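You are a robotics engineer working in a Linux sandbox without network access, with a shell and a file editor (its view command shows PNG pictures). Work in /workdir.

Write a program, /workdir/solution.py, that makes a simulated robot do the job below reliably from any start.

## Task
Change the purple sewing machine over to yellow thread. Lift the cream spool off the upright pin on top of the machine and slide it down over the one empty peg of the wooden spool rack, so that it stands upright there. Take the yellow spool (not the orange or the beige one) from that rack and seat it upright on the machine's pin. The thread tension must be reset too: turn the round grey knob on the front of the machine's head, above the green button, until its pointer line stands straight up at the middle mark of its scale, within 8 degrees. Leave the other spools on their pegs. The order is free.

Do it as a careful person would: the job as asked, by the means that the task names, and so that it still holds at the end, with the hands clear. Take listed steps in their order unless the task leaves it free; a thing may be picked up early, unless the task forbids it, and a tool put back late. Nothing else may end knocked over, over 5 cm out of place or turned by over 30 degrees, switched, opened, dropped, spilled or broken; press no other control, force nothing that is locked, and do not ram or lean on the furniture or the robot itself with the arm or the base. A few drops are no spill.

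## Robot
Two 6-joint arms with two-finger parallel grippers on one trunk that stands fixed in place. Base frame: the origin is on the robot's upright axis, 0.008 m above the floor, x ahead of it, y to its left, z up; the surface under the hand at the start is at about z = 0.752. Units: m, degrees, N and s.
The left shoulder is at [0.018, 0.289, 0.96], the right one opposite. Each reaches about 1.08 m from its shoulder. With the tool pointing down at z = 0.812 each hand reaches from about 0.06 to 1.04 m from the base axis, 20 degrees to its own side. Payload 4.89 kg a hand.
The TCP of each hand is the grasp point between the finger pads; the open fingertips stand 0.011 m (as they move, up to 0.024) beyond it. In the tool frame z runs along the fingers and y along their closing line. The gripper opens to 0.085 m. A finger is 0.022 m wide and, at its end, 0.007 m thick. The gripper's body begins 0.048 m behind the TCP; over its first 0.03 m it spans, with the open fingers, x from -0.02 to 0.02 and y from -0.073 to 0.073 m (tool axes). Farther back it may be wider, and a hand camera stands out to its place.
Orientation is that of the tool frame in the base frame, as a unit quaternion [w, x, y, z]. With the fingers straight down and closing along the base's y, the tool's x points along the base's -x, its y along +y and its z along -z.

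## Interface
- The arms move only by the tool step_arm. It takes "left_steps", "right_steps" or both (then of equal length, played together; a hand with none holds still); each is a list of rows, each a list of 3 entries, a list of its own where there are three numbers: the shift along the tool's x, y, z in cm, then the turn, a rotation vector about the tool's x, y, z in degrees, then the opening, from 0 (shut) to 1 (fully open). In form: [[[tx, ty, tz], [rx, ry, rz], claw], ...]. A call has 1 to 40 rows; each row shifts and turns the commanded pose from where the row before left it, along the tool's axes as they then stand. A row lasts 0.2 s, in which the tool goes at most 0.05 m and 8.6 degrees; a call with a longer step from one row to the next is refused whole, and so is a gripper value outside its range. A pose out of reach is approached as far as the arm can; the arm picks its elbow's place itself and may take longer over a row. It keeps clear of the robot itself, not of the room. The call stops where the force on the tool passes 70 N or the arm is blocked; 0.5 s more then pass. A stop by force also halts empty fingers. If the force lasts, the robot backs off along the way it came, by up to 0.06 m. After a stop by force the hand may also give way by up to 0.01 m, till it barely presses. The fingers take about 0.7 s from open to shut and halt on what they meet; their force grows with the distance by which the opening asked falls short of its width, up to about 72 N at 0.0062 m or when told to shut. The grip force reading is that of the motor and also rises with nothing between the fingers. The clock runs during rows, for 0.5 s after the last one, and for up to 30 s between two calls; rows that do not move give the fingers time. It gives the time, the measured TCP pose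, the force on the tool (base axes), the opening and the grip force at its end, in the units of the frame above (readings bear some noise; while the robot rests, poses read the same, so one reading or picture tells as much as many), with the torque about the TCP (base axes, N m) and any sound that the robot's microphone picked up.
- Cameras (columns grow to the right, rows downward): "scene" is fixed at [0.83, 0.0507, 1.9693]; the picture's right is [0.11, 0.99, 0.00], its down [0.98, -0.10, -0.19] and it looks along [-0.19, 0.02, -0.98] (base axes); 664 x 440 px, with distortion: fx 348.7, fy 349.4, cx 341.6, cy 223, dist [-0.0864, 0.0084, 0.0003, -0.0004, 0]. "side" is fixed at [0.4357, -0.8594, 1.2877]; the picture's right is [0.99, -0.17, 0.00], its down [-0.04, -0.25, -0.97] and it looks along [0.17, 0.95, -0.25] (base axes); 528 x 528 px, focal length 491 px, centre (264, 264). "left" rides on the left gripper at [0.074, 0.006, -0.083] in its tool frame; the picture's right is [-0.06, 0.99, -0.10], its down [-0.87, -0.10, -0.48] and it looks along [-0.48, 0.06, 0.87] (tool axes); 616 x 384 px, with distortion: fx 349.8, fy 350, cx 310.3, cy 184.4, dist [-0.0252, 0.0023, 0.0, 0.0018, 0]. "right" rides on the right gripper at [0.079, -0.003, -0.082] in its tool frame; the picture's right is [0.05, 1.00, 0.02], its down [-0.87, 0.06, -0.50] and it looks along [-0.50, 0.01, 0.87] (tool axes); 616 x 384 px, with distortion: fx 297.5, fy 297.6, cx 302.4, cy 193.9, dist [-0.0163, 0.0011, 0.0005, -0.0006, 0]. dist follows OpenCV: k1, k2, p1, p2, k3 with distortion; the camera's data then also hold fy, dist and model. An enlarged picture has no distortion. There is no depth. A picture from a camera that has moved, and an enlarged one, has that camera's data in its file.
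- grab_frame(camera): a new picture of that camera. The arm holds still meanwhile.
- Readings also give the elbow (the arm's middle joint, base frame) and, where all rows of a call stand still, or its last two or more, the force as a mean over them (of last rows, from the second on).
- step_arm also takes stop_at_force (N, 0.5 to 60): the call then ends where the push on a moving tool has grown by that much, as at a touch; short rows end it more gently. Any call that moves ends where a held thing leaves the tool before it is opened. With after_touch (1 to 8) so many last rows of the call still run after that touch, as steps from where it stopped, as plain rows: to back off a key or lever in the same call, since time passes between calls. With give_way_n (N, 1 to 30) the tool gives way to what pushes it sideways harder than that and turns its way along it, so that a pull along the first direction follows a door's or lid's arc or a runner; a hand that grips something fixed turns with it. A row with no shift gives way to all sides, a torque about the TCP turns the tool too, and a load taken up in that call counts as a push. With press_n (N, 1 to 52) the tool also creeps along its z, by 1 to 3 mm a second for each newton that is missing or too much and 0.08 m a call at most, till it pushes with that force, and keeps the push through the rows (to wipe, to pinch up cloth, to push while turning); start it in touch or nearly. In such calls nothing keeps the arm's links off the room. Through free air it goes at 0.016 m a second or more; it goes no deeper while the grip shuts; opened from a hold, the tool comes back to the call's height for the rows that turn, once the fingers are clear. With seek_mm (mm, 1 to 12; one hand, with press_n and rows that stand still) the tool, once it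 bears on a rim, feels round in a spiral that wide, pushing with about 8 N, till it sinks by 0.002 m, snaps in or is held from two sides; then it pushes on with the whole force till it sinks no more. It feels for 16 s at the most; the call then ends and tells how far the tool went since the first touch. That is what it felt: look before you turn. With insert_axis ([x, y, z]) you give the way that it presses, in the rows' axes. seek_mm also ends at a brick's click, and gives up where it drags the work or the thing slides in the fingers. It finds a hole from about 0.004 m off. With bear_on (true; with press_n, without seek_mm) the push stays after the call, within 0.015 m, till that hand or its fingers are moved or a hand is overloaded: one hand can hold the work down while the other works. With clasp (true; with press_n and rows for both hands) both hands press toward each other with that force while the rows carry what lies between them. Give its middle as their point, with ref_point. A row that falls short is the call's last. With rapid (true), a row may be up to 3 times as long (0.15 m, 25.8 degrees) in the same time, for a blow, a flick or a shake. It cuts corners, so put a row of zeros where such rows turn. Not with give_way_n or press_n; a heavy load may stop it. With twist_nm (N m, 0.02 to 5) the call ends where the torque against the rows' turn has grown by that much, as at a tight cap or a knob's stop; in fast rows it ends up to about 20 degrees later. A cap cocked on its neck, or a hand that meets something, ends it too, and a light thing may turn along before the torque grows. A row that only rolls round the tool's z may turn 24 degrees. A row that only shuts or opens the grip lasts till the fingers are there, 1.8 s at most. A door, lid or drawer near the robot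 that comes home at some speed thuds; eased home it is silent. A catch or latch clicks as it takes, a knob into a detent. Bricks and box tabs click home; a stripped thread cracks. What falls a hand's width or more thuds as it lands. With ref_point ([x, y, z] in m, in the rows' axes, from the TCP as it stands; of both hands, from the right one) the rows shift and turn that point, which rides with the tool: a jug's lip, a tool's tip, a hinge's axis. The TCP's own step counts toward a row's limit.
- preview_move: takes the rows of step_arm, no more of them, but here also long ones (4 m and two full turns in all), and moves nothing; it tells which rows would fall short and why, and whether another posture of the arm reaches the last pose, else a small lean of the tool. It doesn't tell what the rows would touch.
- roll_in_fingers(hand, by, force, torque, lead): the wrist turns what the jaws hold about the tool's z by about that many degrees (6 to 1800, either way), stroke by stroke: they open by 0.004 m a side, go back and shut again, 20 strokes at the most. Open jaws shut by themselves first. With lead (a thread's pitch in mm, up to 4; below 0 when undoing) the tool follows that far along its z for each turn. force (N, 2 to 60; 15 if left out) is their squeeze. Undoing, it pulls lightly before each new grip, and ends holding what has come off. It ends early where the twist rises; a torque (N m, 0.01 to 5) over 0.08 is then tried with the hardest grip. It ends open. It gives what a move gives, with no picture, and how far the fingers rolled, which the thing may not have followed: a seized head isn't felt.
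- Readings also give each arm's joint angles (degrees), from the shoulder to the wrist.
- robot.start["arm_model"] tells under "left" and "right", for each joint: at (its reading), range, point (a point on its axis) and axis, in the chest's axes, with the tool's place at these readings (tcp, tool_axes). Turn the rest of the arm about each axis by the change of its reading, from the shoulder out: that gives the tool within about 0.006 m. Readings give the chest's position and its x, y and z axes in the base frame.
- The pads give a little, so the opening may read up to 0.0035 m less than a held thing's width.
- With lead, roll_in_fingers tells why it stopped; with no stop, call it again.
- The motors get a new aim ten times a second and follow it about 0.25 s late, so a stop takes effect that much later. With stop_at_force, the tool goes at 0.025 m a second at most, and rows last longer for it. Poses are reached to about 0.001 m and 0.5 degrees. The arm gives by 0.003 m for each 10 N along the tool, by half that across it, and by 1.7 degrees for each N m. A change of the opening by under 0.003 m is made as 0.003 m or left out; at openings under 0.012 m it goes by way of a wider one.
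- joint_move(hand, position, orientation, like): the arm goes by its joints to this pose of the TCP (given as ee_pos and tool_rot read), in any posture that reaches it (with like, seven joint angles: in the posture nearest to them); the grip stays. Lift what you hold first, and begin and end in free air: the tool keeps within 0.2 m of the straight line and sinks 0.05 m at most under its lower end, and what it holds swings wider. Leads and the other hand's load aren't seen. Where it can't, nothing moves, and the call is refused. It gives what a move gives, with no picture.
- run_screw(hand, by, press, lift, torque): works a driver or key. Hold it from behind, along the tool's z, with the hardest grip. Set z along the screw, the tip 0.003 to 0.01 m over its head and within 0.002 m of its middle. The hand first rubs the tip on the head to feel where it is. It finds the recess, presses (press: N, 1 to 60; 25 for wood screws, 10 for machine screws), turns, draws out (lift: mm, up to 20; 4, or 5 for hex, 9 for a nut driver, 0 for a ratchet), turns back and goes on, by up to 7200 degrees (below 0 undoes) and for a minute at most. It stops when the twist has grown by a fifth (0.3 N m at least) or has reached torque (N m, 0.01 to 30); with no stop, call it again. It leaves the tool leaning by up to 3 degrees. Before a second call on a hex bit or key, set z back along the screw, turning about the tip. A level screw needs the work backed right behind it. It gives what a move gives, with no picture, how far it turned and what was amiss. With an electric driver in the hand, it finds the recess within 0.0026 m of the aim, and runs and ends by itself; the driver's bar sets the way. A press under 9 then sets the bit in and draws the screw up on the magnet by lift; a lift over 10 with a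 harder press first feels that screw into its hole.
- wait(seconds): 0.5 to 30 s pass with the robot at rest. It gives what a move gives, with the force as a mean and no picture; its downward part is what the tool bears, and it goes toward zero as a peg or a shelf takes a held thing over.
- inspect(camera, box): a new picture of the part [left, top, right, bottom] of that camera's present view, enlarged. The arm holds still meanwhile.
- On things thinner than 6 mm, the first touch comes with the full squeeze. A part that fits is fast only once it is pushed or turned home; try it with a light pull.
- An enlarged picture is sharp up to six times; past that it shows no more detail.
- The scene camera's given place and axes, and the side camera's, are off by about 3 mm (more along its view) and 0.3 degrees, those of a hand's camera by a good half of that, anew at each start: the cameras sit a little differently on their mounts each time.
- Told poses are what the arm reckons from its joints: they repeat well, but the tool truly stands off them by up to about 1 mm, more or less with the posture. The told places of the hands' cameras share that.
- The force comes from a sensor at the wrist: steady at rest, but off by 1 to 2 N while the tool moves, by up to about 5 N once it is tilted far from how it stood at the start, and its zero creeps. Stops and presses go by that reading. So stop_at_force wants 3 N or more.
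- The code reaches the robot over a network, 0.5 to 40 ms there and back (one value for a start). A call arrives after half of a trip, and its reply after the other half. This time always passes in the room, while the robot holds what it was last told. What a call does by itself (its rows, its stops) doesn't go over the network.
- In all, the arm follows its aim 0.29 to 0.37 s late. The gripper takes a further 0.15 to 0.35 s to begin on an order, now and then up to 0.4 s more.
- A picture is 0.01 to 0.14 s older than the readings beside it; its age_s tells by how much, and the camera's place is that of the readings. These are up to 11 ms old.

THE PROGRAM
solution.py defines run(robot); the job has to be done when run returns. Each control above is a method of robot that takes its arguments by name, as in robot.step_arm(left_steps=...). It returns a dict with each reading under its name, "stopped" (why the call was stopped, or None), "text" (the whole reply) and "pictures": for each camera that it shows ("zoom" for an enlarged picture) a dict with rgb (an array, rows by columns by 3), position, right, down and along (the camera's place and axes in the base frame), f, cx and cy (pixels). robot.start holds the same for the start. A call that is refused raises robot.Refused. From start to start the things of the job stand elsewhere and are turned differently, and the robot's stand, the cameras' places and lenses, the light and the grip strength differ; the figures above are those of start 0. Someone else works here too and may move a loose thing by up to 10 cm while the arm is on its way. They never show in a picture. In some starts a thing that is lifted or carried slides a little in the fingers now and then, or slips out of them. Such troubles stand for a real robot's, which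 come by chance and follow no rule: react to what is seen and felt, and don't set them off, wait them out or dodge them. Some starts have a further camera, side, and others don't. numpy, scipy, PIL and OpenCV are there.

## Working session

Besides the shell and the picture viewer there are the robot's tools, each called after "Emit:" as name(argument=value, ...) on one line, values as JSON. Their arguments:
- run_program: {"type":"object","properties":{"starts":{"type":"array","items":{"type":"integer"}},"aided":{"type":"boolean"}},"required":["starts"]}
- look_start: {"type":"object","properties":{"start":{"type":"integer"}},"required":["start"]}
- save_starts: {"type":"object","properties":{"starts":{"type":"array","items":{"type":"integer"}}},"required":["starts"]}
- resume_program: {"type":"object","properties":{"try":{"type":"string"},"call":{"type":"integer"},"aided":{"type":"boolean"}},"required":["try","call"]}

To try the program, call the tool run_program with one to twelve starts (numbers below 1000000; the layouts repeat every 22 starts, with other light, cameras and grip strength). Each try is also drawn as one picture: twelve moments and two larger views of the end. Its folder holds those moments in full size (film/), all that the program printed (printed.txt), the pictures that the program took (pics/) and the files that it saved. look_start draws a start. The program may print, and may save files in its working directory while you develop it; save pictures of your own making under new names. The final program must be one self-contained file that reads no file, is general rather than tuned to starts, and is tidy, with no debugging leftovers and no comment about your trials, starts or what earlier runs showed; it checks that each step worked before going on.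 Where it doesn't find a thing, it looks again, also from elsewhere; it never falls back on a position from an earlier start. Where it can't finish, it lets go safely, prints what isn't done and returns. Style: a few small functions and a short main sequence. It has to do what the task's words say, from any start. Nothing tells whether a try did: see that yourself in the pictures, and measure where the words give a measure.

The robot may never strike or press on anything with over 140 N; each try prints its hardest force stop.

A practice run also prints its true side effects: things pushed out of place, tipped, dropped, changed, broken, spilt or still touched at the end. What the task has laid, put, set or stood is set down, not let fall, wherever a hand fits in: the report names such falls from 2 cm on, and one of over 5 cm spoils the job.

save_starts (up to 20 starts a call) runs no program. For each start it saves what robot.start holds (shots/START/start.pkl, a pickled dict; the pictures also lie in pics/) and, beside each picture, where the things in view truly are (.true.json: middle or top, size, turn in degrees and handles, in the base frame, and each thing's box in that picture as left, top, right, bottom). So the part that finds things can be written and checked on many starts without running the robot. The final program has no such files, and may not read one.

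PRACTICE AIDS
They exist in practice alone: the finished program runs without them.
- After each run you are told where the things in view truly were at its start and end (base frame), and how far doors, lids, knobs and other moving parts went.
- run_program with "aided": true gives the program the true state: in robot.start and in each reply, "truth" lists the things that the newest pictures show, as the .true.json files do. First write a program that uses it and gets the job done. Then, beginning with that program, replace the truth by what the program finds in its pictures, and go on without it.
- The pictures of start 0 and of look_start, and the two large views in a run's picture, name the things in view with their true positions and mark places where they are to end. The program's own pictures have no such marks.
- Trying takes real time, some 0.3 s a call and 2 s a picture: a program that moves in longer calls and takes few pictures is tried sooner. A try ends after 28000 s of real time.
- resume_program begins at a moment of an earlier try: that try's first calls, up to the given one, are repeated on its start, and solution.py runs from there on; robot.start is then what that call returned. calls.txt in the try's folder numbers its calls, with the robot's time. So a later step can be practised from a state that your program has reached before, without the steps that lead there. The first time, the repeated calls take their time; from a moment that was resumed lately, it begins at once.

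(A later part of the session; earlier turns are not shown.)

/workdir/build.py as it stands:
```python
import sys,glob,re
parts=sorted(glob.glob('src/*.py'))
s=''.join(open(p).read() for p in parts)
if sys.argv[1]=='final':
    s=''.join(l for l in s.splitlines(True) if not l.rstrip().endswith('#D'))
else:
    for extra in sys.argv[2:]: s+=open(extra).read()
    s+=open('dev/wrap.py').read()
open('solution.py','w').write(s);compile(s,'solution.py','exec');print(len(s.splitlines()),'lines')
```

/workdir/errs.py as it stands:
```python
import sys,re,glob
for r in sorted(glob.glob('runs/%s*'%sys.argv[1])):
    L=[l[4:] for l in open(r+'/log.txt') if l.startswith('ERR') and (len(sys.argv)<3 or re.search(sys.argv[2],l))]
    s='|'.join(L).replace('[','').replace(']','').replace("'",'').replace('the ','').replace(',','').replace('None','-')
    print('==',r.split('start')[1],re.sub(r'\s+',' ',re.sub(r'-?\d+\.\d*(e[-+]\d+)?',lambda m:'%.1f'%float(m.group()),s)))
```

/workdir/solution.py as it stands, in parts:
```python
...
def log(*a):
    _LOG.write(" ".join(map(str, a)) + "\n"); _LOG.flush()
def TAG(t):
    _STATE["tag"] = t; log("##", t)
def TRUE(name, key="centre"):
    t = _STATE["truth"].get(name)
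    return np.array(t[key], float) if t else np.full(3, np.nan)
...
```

Emit:
run_program(starts=[4413,6600,6601,6602,6603,6604,6605,6606,8809,8821])

```text
start 4413: the program ran to its end; ended at 233 s after 205 calls; force stops 0; side effects: none; picture: runs/029_start4413/film.png
truly, at the start (base frame, m): cream thread spool middle [0.96, 0.032, 1.036], turned -89.0 degrees; free rack peg top [0.488, 0.157, 0.775], turned -92.0 degrees; yellow thread spool middle [0.544, -0.194, 0.832], turned 102.0 degrees; spool pin top [0.96, 0.032, 1.009], turned -89.0 degrees; tension dial middle [0.899, 0.238, 0.951], turned to -38.0 degrees (shut -40.0, open 40.0); teal thread spool middle [0.556, 0.154, 0.832], turned 167.0 degrees; blue thread spool middle [0.554, 0.096, 0.832], turned -156.0 degrees; white thread spool middle [0.486, 0.099, 0.802], turned -55.0 degrees
truly, at the end (base frame, m): cream thread spool middle [0.488, 0.151, 0.802], turned -84.0 degrees; free rack peg top [0.489, 0.152, 0.775], turned -92.0 degrees; yellow thread spool middle [0.96, 0.032, 1.036], turned 87.0 degrees; spool pin top [0.96, 0.032, 1.009], turned -89.0 degrees; tension dial middle [0.899, 0.238, 0.951], turned to -0.5 degrees (shut -40.0, open 40.0); spent reel middle [0.705, -0.547, 0.787], turned -145.0 degrees; scrap bowl middle [0.713, -0.537, 0.788], turned -145.0 degrees; marker cap middle [0.666, 0.699, 0.767], turned -81.0 degrees; spent reel middle [0.724, -0.529, 0.787], turned -145.0 degrees
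truly, parts that move: tension dial turns from -40 (shut) to 40 (open) degrees: -38 at the start, -38 to -0.5 on the way, -0.5 at the end; speed control slides from -32 (shut) to 32 (open) mm: 0 at the start, 0 to 0 on the way, 0 at the end; needle button slides from 0 (shut) to 3 (open) mm: -0 at the start, -0 to -0 on the way, -0 at the end; winder spindle turns from 0 (shut) to 360 (open) degrees: 0 at the start, 0 to 0 on the way, 0 at the end; bobbin winder lever turns from 0 (shut) to 35 (open) degrees: 0 at the start, 0 to 0 on the way, 0 at the end; thread take-up slides from -2 (shut) to 36 (open) mm: -0 at the start, -0 to -0 on the way, -0 at the end; hand wheel turns from 0 (shut) to 360 (open) degrees: 0 at the start, 0 to 0 on the way, 0 at the end; reset button slides from 0 (shut) to 3 (open) mm: -0 at the start, -0 to -0 on the way, -0 at the end

start 6600: the program ran to its end; ended at 223 s after 252 calls; force stops 0; side effects: none; picture: runs/029_start6600/film.png
truly, at the start (base frame, m): cream thread spool middle [0.994, 0.03, 1.025], turned -90.0 degrees; free rack peg top [0.428, 0.217, 0.763], turned -90.0 degrees; yellow thread spool middle [0.498, -0.13, 0.821], turned 65.0 degrees; spool pin top [0.994, 0.03, 0.998], turned -90.0 degrees; tension dial middle [0.937, 0.237, 0.94], turned to -38.0 degrees (shut -40.0, open 40.0); orange thread spool middle [0.498, -0.072, 0.821], turned -6.0 degrees; red thread spool middle [0.498, -0.014, 0.821], turned -43.0 degrees; pink thread spool middle [0.497, 0.044, 0.821], turned -80.0 degrees; green thread spool middle [0.43, -0.131, 0.791], turned 132.0 degrees; brown thread spool middle [0.43, -0.073, 0.791], turned 95.0 degrees; beige thread spool middle [0.43, -0.015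, 0.791], turned 58.0 degrees; purple thread spool middle [0.497, 0.102, 0.821], turned -117.0 degrees; black thread spool middle [0.429, 0.043, 0.791], turned 21.0 degrees
truly, at the end (base frame, m): cream thread spool middle [0.429, 0.218, 0.791], turned -55.0 degrees; free rack peg top [0.428, 0.218, 0.763], turned -90.0 degrees; yellow thread spool middle [0.994, 0.03, 1.025], turned 52.0 degrees; spool pin top [0.994, 0.03, 0.998], turned -90.0 degrees; tension dial middle [0.937, 0.237, 0.94], turned to -1.0 degrees (shut -40.0, open 40.0)
truly, parts that move: tension dial turns from -40 (shut) to 40 (open) degrees: -38 at the start, -38 to -1 on the way, -1 at the end; speed control slides from -32 (shut) to 32 (open) mm: 0 at the start, 0 to 0 on the way, 0 at the end; needle button slides from 0 (shut) to 3 (open) mm: -0 at the start, -0 to -0 on the way, -0 at the end; winder spindle turns from 0 (shut) to 360 (open) degrees: 0 at the start, 0 to 0 on the way, 0 at the end; bobbin winder lever turns from 0 (shut) to 35 (open) degrees: 0 at the start, 0 to 0 on the way, 0 at the end; thread take-up slides from -2 (shut) to 36 (open) mm: -0 at the start, -0 to -0 on the way, -0 at the end; reset button slides from 0 (shut) to 3 (open) mm: -0 at the start, -0 to -0 on the way, -0 at the end; hand wheel turns from 0 (shut) to 360 (open) degrees: 0 at the start, 0 to 0 on the way, 0 at the end

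start 6601: the program ran to its end; ended at 223 s after 207 calls; force stops 0; side effects: none; picture: runs/029_start6601/film.png
truly, at the start (base frame, m): cream thread spool middle [0.981, 0.039, 1.024], turned -87.0 degrees; free rack peg top [0.483, 0.159, 0.763], turned -84.0 degrees; yellow thread spool middle [0.589, -0.179, 0.82], turned -38.0 degrees; spool pin top [0.981, 0.039, 0.997], turned -87.0 degrees; tension dial middle [0.912, 0.243, 0.939], turned to -38.0 degrees (shut -40.0, open 40.0)
truly, at the end (base frame, m): cream thread spool middle [0.483, 0.158, 0.79], turned -75.0 degrees; free rack peg top [0.483, 0.159, 0.763], turned -84.0 degrees; yellow thread spool middle [0.98, 0.039, 1.024], turned 11.0 degrees; spool pin top [0.981, 0.039, 0.997], turned -87.0 degrees; tension dial middle [0.912, 0.243, 0.939], turned to -2.7 degrees (shut -40.0, open 40.0)
truly, parts that move: tension dial turns from -40 (shut) to 40 (open) degrees: -38 at the start, -38 to -2.7 on the way, -2.7 at the end; speed control slides from -32 (shut) to 32 (open) mm: 0 at the start, 0 to 0 on the way, 0 at the end; needle button slides from 0 (shut) to 3 (open) mm: -0 at the start, -0 to -0 on the way, -0 at the end; winder spindle turns from 0 (shut) to 360 (open) degrees: 0 at the start, 0 to 0 on the way, 0 at the end; thread take-up slides from -2 (shut) to 36 (open) mm: -0 at the start, -0 to -0 on the way, -0 at the end; bobbin winder lever turns from 0 (shut) to 35 (open) degrees: 0 at the start, 0 to 0 on the way, 0 at the end; reset button slides from 0 (shut) to 3 (open) mm: -0 at the start, -0 to -0 on the way, -0 at the end; needle light button slides from 0 (shut) to 3 (open) mm: -0 at the start, -0 to -0 on the way, -0 at the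 end

start 6602: the program ran to its end; ended at 220 s after 205 calls; force stops 0; side effects: none; picture: runs/029_start6602/film.png
truly, at the start (base frame, m): cream thread spool middle [0.977, -0.012, 1.037], turned -84.0 degrees; free rack peg top [0.471, -0.02, 0.776], turned -81.0 degrees; yellow thread spool middle [0.591, -0.353, 0.833], turned -87.0 degrees; spool pin top [0.977, -0.012, 1.01], turned -84.0 degrees; tension dial middle [0.899, 0.188, 0.952], turned to -38.0 degrees (shut -40.0, open 40.0); teal thread spool middle [0.538, -0.009, 0.833], turned 178.0 degrees; blue thread spool middle [0.547, -0.067, 0.833], turned -145.0 degrees
truly, at the end (base frame, m): cream thread spool middle [0.471, -0.021, 0.803], turned -105.0 degrees; yellow thread spool middle [0.976, -0.012, 1.037], turned -78.0 degrees; spool pin top [0.977, -0.012, 1.01], turned -84.0 degrees; tension dial middle [0.899, 0.188, 0.952], turned to 0.0 degrees (shut -40.0, open 40.0); marker cap middle [0.63, 0.629, 0.768], turned -76.0 degrees; green thread spool middle [0.524, -0.364, 0.803], turned 141.0 degrees; fabric marker middle [0.683, 0.643, 0.769], turned -76.0 degrees
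truly, parts that move: tension dial turns from -40 (shut) to 40 (open) degrees: -38 at the start, -38 to -0 on the way, 0 at the end; speed control slides from -32 (shut) to 32 (open) mm: 0 at the start, 0 to 0 on the way, 0 at the end; needle button slides from 0 (shut) to 3 (open) mm: -0 at the start, -0 to -0 on the way, -0 at the end; winder spindle turns from 0 (shut) to 360 (open) degrees: 0 at the start, 0 to 0 on the way, 0 at the end; bobbin winder lever turns from 0 (shut) to 35 (open) degrees: 0 at the start, 0 to 0 on the way, 0 at the end; thread take-up slides from -2 (shut) to 36 (open) mm: -0 at the start, -0 to -0 on the way, -0 at the end; hand wheel turns from 0 (shut) to 360 (open) degrees: 0 at the start, 0 to 0 on the way, 0 at the end; reset button slides from 0 (shut) to 3 (open) mm: -0 at the start, -0 to -0 on the way, -0 at the end

start 6603: the program ran to its end; ended at 213 s after 213 calls; force stops 0; side effects: none; picture: runs/029_start6603/film.png
truly, at the start (base frame, m): cream thread spool middle [0.876, -0.09, 1.027], turned -95.0 degrees; free rack peg top [0.343, -0.036, 0.765], turned -81.0 degrees; yellow thread spool middle [0.463, -0.369, 0.823], turned 7.0 degrees; spool pin top [0.876, -0.09, 1.0], turned -95.0 degrees; tension dial middle [0.837, 0.121, 0.942], turned to -38.0 degrees (shut -40.0, open 40.0)
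truly, at the end (base frame, m): cream thread spool middle [0.343, -0.035, 0.793], turned -109.0 degrees; free rack peg top [0.343, -0.036, 0.765], turned -81.0 degrees; yellow thread spool middle [0.875, -0.091, 1.027], turned -56.0 degrees; spool pin top [0.876, -0.09, 1.0], turned -95.0 degrees; tension dial middle [0.837, 0.121, 0.942], turned to -1.1 degrees (shut -40.0, open 40.0); spent reel middle [0.521, -0.589, 0.778], turned -119.0 degrees; spent reel middle [0.512, -0.612, 0.778], turned -119.0 degrees; scrap bowl middle [0.514, -0.6, 0.778], turned -119.0 degrees; marker cap middle [0.656, 0.605, 0.758], turned -87.0 degrees
truly, parts that move: tension dial turns from -40 (shut) to 40 (open) degrees: -38 at the start, -38 to -1.1 on the way, -1.1 at the end; speed control slides from -32 (shut) to 32 (open) mm: 0 at the start, 0 to 0 on the way, 0 at the end; needle button slides from 0 (shut) to 3 (open) mm: -0 at the start, -0 to -0 on the way, -0 at the end; thread take-up slides from -2 (shut) to 36 (open) mm: -0 at the start, -0 to -0 on the way, -0 at the end; winder spindle turns from 0 (shut) to 360 (open) degrees: 0 at the start, 0 to 0 on the way, 0 at the end; bobbin winder lever turns from 0 (shut) to 35 (open) degrees: 0 at the start, 0 to 0 on the way, 0 at the end; reset button slides from 0 (shut) to 3 (open) mm: -0 at the start, -0 to -0 on the way, -0 at the end; start-stop button slides from 0 (shut) to 3 (open) mm: -0 at the start, -0 to -0 on the way, -0 at the end

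start 6604: the program ran to its end; ended at 209 s after 201 calls; force stops 0; side effects: none; picture: runs/029_start6604/film.png
truly, at the start (base frame, m): cream thread spool middle [0.888, -0.035, 1.032], turned -90.0 degrees; free rack peg top [0.416, 0.001, 0.771], turned -98.0 degrees; yellow thread spool middle [0.437, -0.353, 0.828], turned -91.0 degrees; spool pin top [0.888, -0.035, 1.005], turned -90.0 degrees; tension dial middle [0.83, 0.172, 0.947], turned to -38.0 degrees (shut -40.0, open 40.0); orange thread spool middle [0.445, -0.296, 0.828], turned -14.0 degrees; red thread spool middle [0.452, -0.238, 0.828], turned -51.0 degrees
truly, at the end (base frame, m): cream thread spool middle [0.416, 0.001, 0.798], turned -119.0 degrees; free rack peg top [0.416, 0.001, 0.771], turned -98.0 degrees; yellow thread spool middle [0.888, -0.035, 1.032], turned 5.0 degrees; spool pin top [0.888, -0.035, 1.005], turned -90.0 degrees; tension dial middle [0.83, 0.172, 0.947], turned to -0.9 degrees (shut -40.0, open 40.0); spent reel middle [0.59, -0.584, 0.782], turned -36.0 degrees; scrap bowl middle [0.602, -0.593, 0.783], turned -36.0 degrees; spent reel middle [0.615, -0.597, 0.782], turned -36.0 degrees; marker cap middle [0.606, 0.637, 0.763], turned -82.0 degrees; fabric marker middle [0.661, 0.646, 0.764], turned -82.0 degrees
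truly, parts that move: tension dial turns from -40 (shut) to 40 (open) degrees: -38 at the start, -38 to -0.9 on the way, -0.9 at the end; speed control slides from -32 (shut) to 32 (open) mm: 0 at the start, 0 to 0 on the way, 0 at the end; needle button slides from 0 (shut) to 3 (open) mm: -0 at the start, -0 to -0 on the way, -0 at the end; winder spindle turns from 0 (shut) to 360 (open) degrees: 0 at the start, 0 to 0 on the way, 0 at the end; thread take-up slides from -2 (shut) to 36 (open) mm: -0 at the start, -0 to -0 on the way, -0 at the end; bobbin winder lever turns from 0 (shut) to 35 (open) degrees: 0 at the start, 0 to 0 on the way, 0 at the end; reset button slides from 0 (shut) to 3 (open) mm: -0 at the start, -0 to -0 on the way, -0 at the end; hand wheel turns from 0 (shut) to 360 (open) degrees: 0 at the start, 0 to 0 on the way, 0 at the end

start 6605: the program ran to its end; ended at 219 s after 210 calls; force stops 0; side effects: none; picture: runs/029_start6605/film.png
truly, at the start (base frame, m): cream thread spool middle [0.953, 0.051, 1.039], turned -90.0 degrees; free rack peg top [0.479, 0.085, 0.778], turned -95.0 degrees; yellow thread spool middle [0.514, -0.268, 0.835], turned 20.0 degrees; spool pin top [0.953, 0.051, 1.012], turned -90.0 degrees; tension dial middle [0.894, 0.257, 0.954], turned to -38.0 degrees (shut -40.0, open 40.0); orange thread spool middle [0.519, -0.21, 0.835], turned -11.0 degrees; red thread spool middle [0.525, -0.152, 0.835], turned -48.0 degrees; teal thread spool middle [0.546, 0.079, 0.835], turned 164.0 degrees; pink thread spool middle [0.53, -0.095, 0.835], turned -85.0 degrees; brown thread spool middle [0.452, -0.204, 0.805], turned 90.0 degrees
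truly, at the end (base frame, m): cream thread spool middle [0.479, 0.087, 0.805], turned -81.0 degrees; free rack peg top [0.478, 0.086, 0.778], turned -95.0 degrees; yellow thread spool middle [0.953, 0.051, 1.039], turned 8.0 degrees; spool pin top [0.953, 0.051, 1.012], turned -90.0 degrees; tension dial middle [0.894, 0.257, 0.954], turned to 0.2 degrees (shut -40.0, open 40.0)
truly, parts that move: tension dial turns from -40 (shut) to 40 (open) degrees: -38 at the start, -38 to 0.2 on the way, 0.2 at the end; speed control slides from -32 (shut) to 32 (open) mm: 0 at the start, 0 to 0 on the way, 0 at the end; needle button slides from 0 (shut) to 3 (open) mm: -0 at the start, -0 to -0 on the way, -0 at the end; winder spindle turns from 0 (shut) to 360 (open) degrees: 0 at the start, 0 to 0 on the way, 0 at the end; thread take-up slides from -2 (shut) to 36 (open) mm: -0 at the start, -0 to -0 on the way, -0 at the end; bobbin winder lever turns from 0 (shut) to 35 (open) degrees: 0 at the start, 0 to 0 on the way, 0 at the end; reset button slides from 0 (shut) to 3 (open) mm: -0 at the start, -0 to -0 on the way, -0 at the end; hand wheel turns from 0 (shut) to 360 (open) degrees: 0 at the start, 0 to 0 on the way, 0 at the end

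start 6606: the program ran to its end; ended at 211 s after 207 calls; force stops 0; side effects: none; picture: runs/029_start6606/film.png
truly, at the start (base frame, m): cream thread spool middle [0.874, -0.085, 1.031], turned -92.0 degrees; free rack peg top [0.412, -0.039, 0.77], turned -97.0 degrees; yellow thread spool middle [0.439, -0.393, 0.827], turned 86.0 degrees; spool pin top [0.874, -0.085, 1.004], turned -92.0 degrees; tension dial middle [0.823, 0.124, 0.946], turned to -38.0 degrees (shut -40.0, open 40.0); orange thread spool middle [0.446, -0.335, 0.827], turned -13.0 degrees; red thread spool middle [0.453, -0.278, 0.827], turned -50.0 degrees; teal thread spool middle [0.48, -0.047, 0.827], turned 162.0 degrees; pink thread spool middle [0.459, -0.22, 0.827], turned -87.0 degrees
truly, at the end (base frame, m): cream thread spool middle [0.413, -0.039, 0.797], turned -109.0 degrees; free rack peg top [0.412, -0.039, 0.77], turned -97.0 degrees; yellow thread spool middle [0.873, -0.085, 1.031], turned 41.0 degrees; spool pin top [0.874, -0.085, 1.004], turned -92.0 degrees; tension dial middle [0.823, 0.124, 0.946], turned to 0.2 degrees (shut -40.0, open 40.0); spent reel middle [0.534, -0.584, 0.781], turned -91.0 degrees; scrap bowl middle [0.531, -0.571, 0.785], turned -91.0 degrees; spent reel middle [0.531, -0.557, 0.781], turned -91.0 degrees; marker cap middle [0.614, 0.597, 0.762], turned -84.0 degrees; fabric marker middle [0.67, 0.603, 0.763], turned -84.0 degrees
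truly, parts that move: tension dial turns from -40 (shut) to 40 (open) degrees: -38 at the start, -38 to 0.2 on the way, 0.2 at the end; speed control slides from -32 (shut) to 32 (open) mm: 0 at the start, 0 to 0 on the way, 0 at the end; needle button slides from 0 (shut) to 3 (open) mm: -0 at the start, -0 to -0 on the way, -0 at the end; thread take-up slides from -2 (shut) to 36 (open) mm: -0 at the start, -0 to -0 on the way, -0 at the end; winder spindle turns from 0 (shut) to 360 (open) degrees: 0 at the start, 0 to 0 on the way, 0 at the end; bobbin winder lever turns from 0 (shut) to 35 (open) degrees: 0 at the start, 0 to 0 on the way, 0 at the end; hand wheel turns from 0 (shut) to 360 (open) degrees: 0 at the start, 0 to 0 on the way, 0 at the end; reset button slides from 0 (shut) to 3 (open) mm: -0 at the start, -0 to -0 on the way, -0 at the end

start 8809: the program ran to its end; ended at 223 s after 295 calls; force stops 0; side effects: none; picture: runs/029_start8809/film.png
truly, at the start (base frame, m): cream thread spool middle [0.88, 0.126, 1.042], turned -83.0 degrees; free rack peg top [0.326, 0.389, 0.78], turned -73.0 degrees; yellow thread spool middle [0.495, 0.077, 0.838], turned 128.0 degrees; spool pin top [0.88, 0.126, 1.014], turned -83.0 degrees; tension dial middle [0.798, 0.325, 0.956], turned to -38.0 degrees (shut -40.0, open 40.0); green thread spool middle [0.43, 0.057, 0.808], turned 149.0 degrees; orange thread spool middle [0.478, 0.133, 0.838], turned 11.0 degrees; brown thread spool middle [0.413, 0.112, 0.808], turned 112.0 degrees
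truly, at the end (base frame, m): cream thread spool middle [0.326, 0.388, 0.808], turned 10.0 degrees; free rack peg top [0.325, 0.389, 0.78], turned -73.0 degrees; yellow thread spool middle [0.879, 0.127, 1.042], turned 97.0 degrees; spool pin top [0.88, 0.126, 1.014], turned -83.0 degrees; tension dial middle [0.798, 0.325, 0.956], turned to -1.8 degrees (shut -40.0, open 40.0); teal thread spool middle [0.39, 0.409, 0.838], turned -174.0 degrees; blue thread spool middle [0.407, 0.354, 0.838], turned -137.0 degrees; marker cap middle [0.521, 0.761, 0.773], turned -75.0 degrees; fabric marker middle [0.574, 0.776, 0.773], turned -75.0 degrees
truly, parts that move: tension dial turns from -40 (shut) to 40 (open) degrees: -38 at the start, -38 to -1.8 on the way, -1.8 at the end; speed control slides from -32 (shut) to 32 (open) mm: 0 at the start, 0 to 0 on the way, 0 at the end; needle button slides from 0 (shut) to 3 (open) mm: -0 at the start, -0 to -0 on the way, -0 at the end; winder spindle turns from 0 (shut) to 360 (open) degrees: 0 at the start, 0 to 0 on the way, 0 at the end; bobbin winder lever turns from 0 (shut) to 35 (open) degrees: 0 at the start, 0 to 0 on the way, 0 at the end; thread take-up slides from -2 (shut) to 36 (open) mm: -0 at the start, -0 to -0 on the way, -0 at the end; reset button slides from 0 (shut) to 3 (open) mm: -0 at the start, -0 to -0 on the way, -0 at the end; hand wheel turns from 0 (shut) to 360 (open) degrees: 0 at the start, 0 to 0 on the way, 0 at the end

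start 8821: the program ran to its end; ended at 234 s after 231 calls; force stops 0; side effects: none; picture: runs/029_start8821/film.png
truly, at the start (base frame, m): cream thread spool middle [0.896, 0.128, 1.039], turned -85.0 degrees; free rack peg top [0.336, 0.266, 0.778], turned -78.0 degrees; yellow thread spool middle [0.473, -0.061, 0.835], turned -163.0 degrees; spool pin top [0.896, 0.128, 1.012], turned -85.0 degrees; tension dial middle [0.819, 0.329, 0.954], turned to -38.0 degrees (shut -40.0, open 40.0); orange thread spool middle [0.461, -0.004, 0.835], turned 6.0 degrees; red thread spool middle [0.45, 0.053, 0.835], turned -31.0 degrees; green thread spool middle [0.407, -0.074, 0.805], turned 144.0 degrees; brown thread spool middle [0.395, -0.018, 0.805], turned 107.0 degrees
truly, at the end (base frame, m): cream thread spool middle [0.343, 0.264, 0.805], turned 150.0 degrees; yellow thread spool middle [0.896, 0.127, 1.039], turned -115.0 degrees; spool pin top [0.896, 0.128, 1.012], turned -85.0 degrees; tension dial middle [0.819, 0.329, 0.954], turned to -1.1 degrees (shut -40.0, open 40.0)
truly, parts that move: tension dial turns from -40 (shut) to 40 (open) degrees: -38 at the start, -38 to -1.1 on the way, -1.1 at the end; speed control slides from -32 (shut) to 32 (open) mm: 0 at the start, 0 to 0 on the way, 0 at the end; needle button slides from 0 (shut) to 3 (open) mm: -0 at the start, -0 to -0 on the way, -0 at the end; thread take-up slides from -2 (shut) to 36 (open) mm: -0 at the start, -0 to -0 on the way, -0 at the end; winder spindle turns from 0 (shut) to 360 (open) degrees: 0 at the start, 0 to 0 on the way, 0 at the end; bobbin winder lever turns from 0 (shut) to 35 (open) degrees: 0 at the start, 0 to 0 on the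 way, 0 at the end; reset button slides from 0 (shut) to 3 (open) mm: -0 at the start, -0 to -0 on the way, -0 at the end; needle light button slides from 0 (shut) to 3 (open) mm: -0 at the start, -0 to -0 on the way, -0 at the end
```

```bash
cd /workdir && python errs.py 029 '^ERR (opt|TRO|NOT)' | sed 's/[()]//g; s/ 12/+/g; s/options//g'; python errs.py 029 '^ERR (left|seek|push)'; grep -h "ERR hand" runs/029*/log.txt | awk '{printf "%.1f ",$NF}'
```

```text
== 4413  l -26 50+ l -16 43+ r 19 43+ l -16 36+ r 19 36+ | l -8 50+ r 10 43+ l -8 43+ r 10 36+ l -8 36+ 
== 6600  l -15 50 2 l -15 43+ r 18 43 2 l -15 36+ r 18 36+ | l 6 50 2 r 7 43 2 l 6 43+ r 7 36+ l -6 36+ 
== 6601  l -15 50+ l -15 43+ r 19 43+ l -15 36+ r 19 36+ | l -64 50+ r 11 43+ l -64 43+ r 11 36+ l 8 36+ 
== 6602  l -18 50 2 r 16 43+ l -18 43+ r 16 36+ l -18 36+ | l -61 50 2 r 5 43+ l -97 43+ r 5 36+ l -97 36+ 
== 6603  r 13 50+ l -24 50+ r 13 58+ r 13 43+ l -24 43+ r 13 36+ l -24 36+ | r 62 50+ l -105 50+ r 14 58+ r 62 43+ l -105 43+ r 74 36+ l -105 36+ 
== 6604  r 17 50+ l -21 50+ r 17 58+ r 17 43+ l -21 43+ r 17 36+ l -21 36+ | r -81 50+ l -82 50+ r 51 58+ r -81 43+ l -82 43+ r 63 36+ l -118 36+ 
== 6605  l -14 50+ l -14 43+ r 20 43+ l -14 36+ r 20 36+ | l -1 50+ r 2 43+ l -1 43+ r 50 36+ l -109 36+ 
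== 6606  r 14 50+ l -24 50+ r 14 58+ l -24 58 2 r 14 43+ l -24 43+ r 14 36+ l -24 36+ | r 58 50+ l -119 50+ r -74 58+ l -83 58 2 r 58 43+ l -83 43+ r 70 36+ l -83 36+ 
== 8809  l -11 50+ r 26 50 -1 l -11 58+ l -11 43+ r 26 43 -1 l -11 36+ r 26 36 -3 | l 23 50+ r 27 50 2 l -61 58+ l 23 43+ r 27 43+ l 23 36+ r 27 36+ 
== 8821  l -10 50+ r 36 50+ l -10 58+ l -10 43+ r 26 43+ l -10 36+ r 26 36+ | l -62 50+ r 15 50+ l -62 58+ l -62 43+ r 15 43+ l 10 36+ r 15 36+ 
== 4413 left 43.5 0.3 -0.1 |seek 3.8 1.5 -4.9 |left 18.5 -0.5 0.1 |push 2.5 
== 6600 left 1.4 -0.4 -0.0 |left -0.2 1.0 -0.3 
== 6601 left 4.1 -1.0 -0.6 |left -2.0 -1.2 -0.2 
== 6602 left -2.8 0.9 -0.2 |left 3.3 -1.5 -0.3 
== 6603 left -0.6 0.3 0.0 |left 3.2 -0.5 0.2 
== 6604 left -2.0 -0.5 0.4 |left 0.2 -0.7 -0.5 
== 6605 left -1.9 -0.7 -0.3 |left 19.4 -0.4 -0.2 |push -1.5 
== 6606 left -1.4 -0.6 0.4 |left -1.7 -0.7 0.1 
== 8809 left -1.2 -0.5 -0.9 |left -0.4 -0.2 -0.6 
== 8821 left 41.4 -0.4 0.5 |seek 2.3 -3.9 4.6 |left -1.0 -0.4 -0.8 
100.0 100.0 100.0 100.0 100.0 100.0 100.0 100.0 100.0 100.0 100.0 100.0 100.0 100.0 100.0 100.0 100.0 100.0 100.0 100.0 
```

```bash
cd /workdir && python build.py final && cp solution.py final_030.py && grep -c "log(\"\|TAG\|_STATE\|TRUE\|#D\|open(" solution.py; awk 'length>120' solution.py
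```

```text
717 lines
0
```

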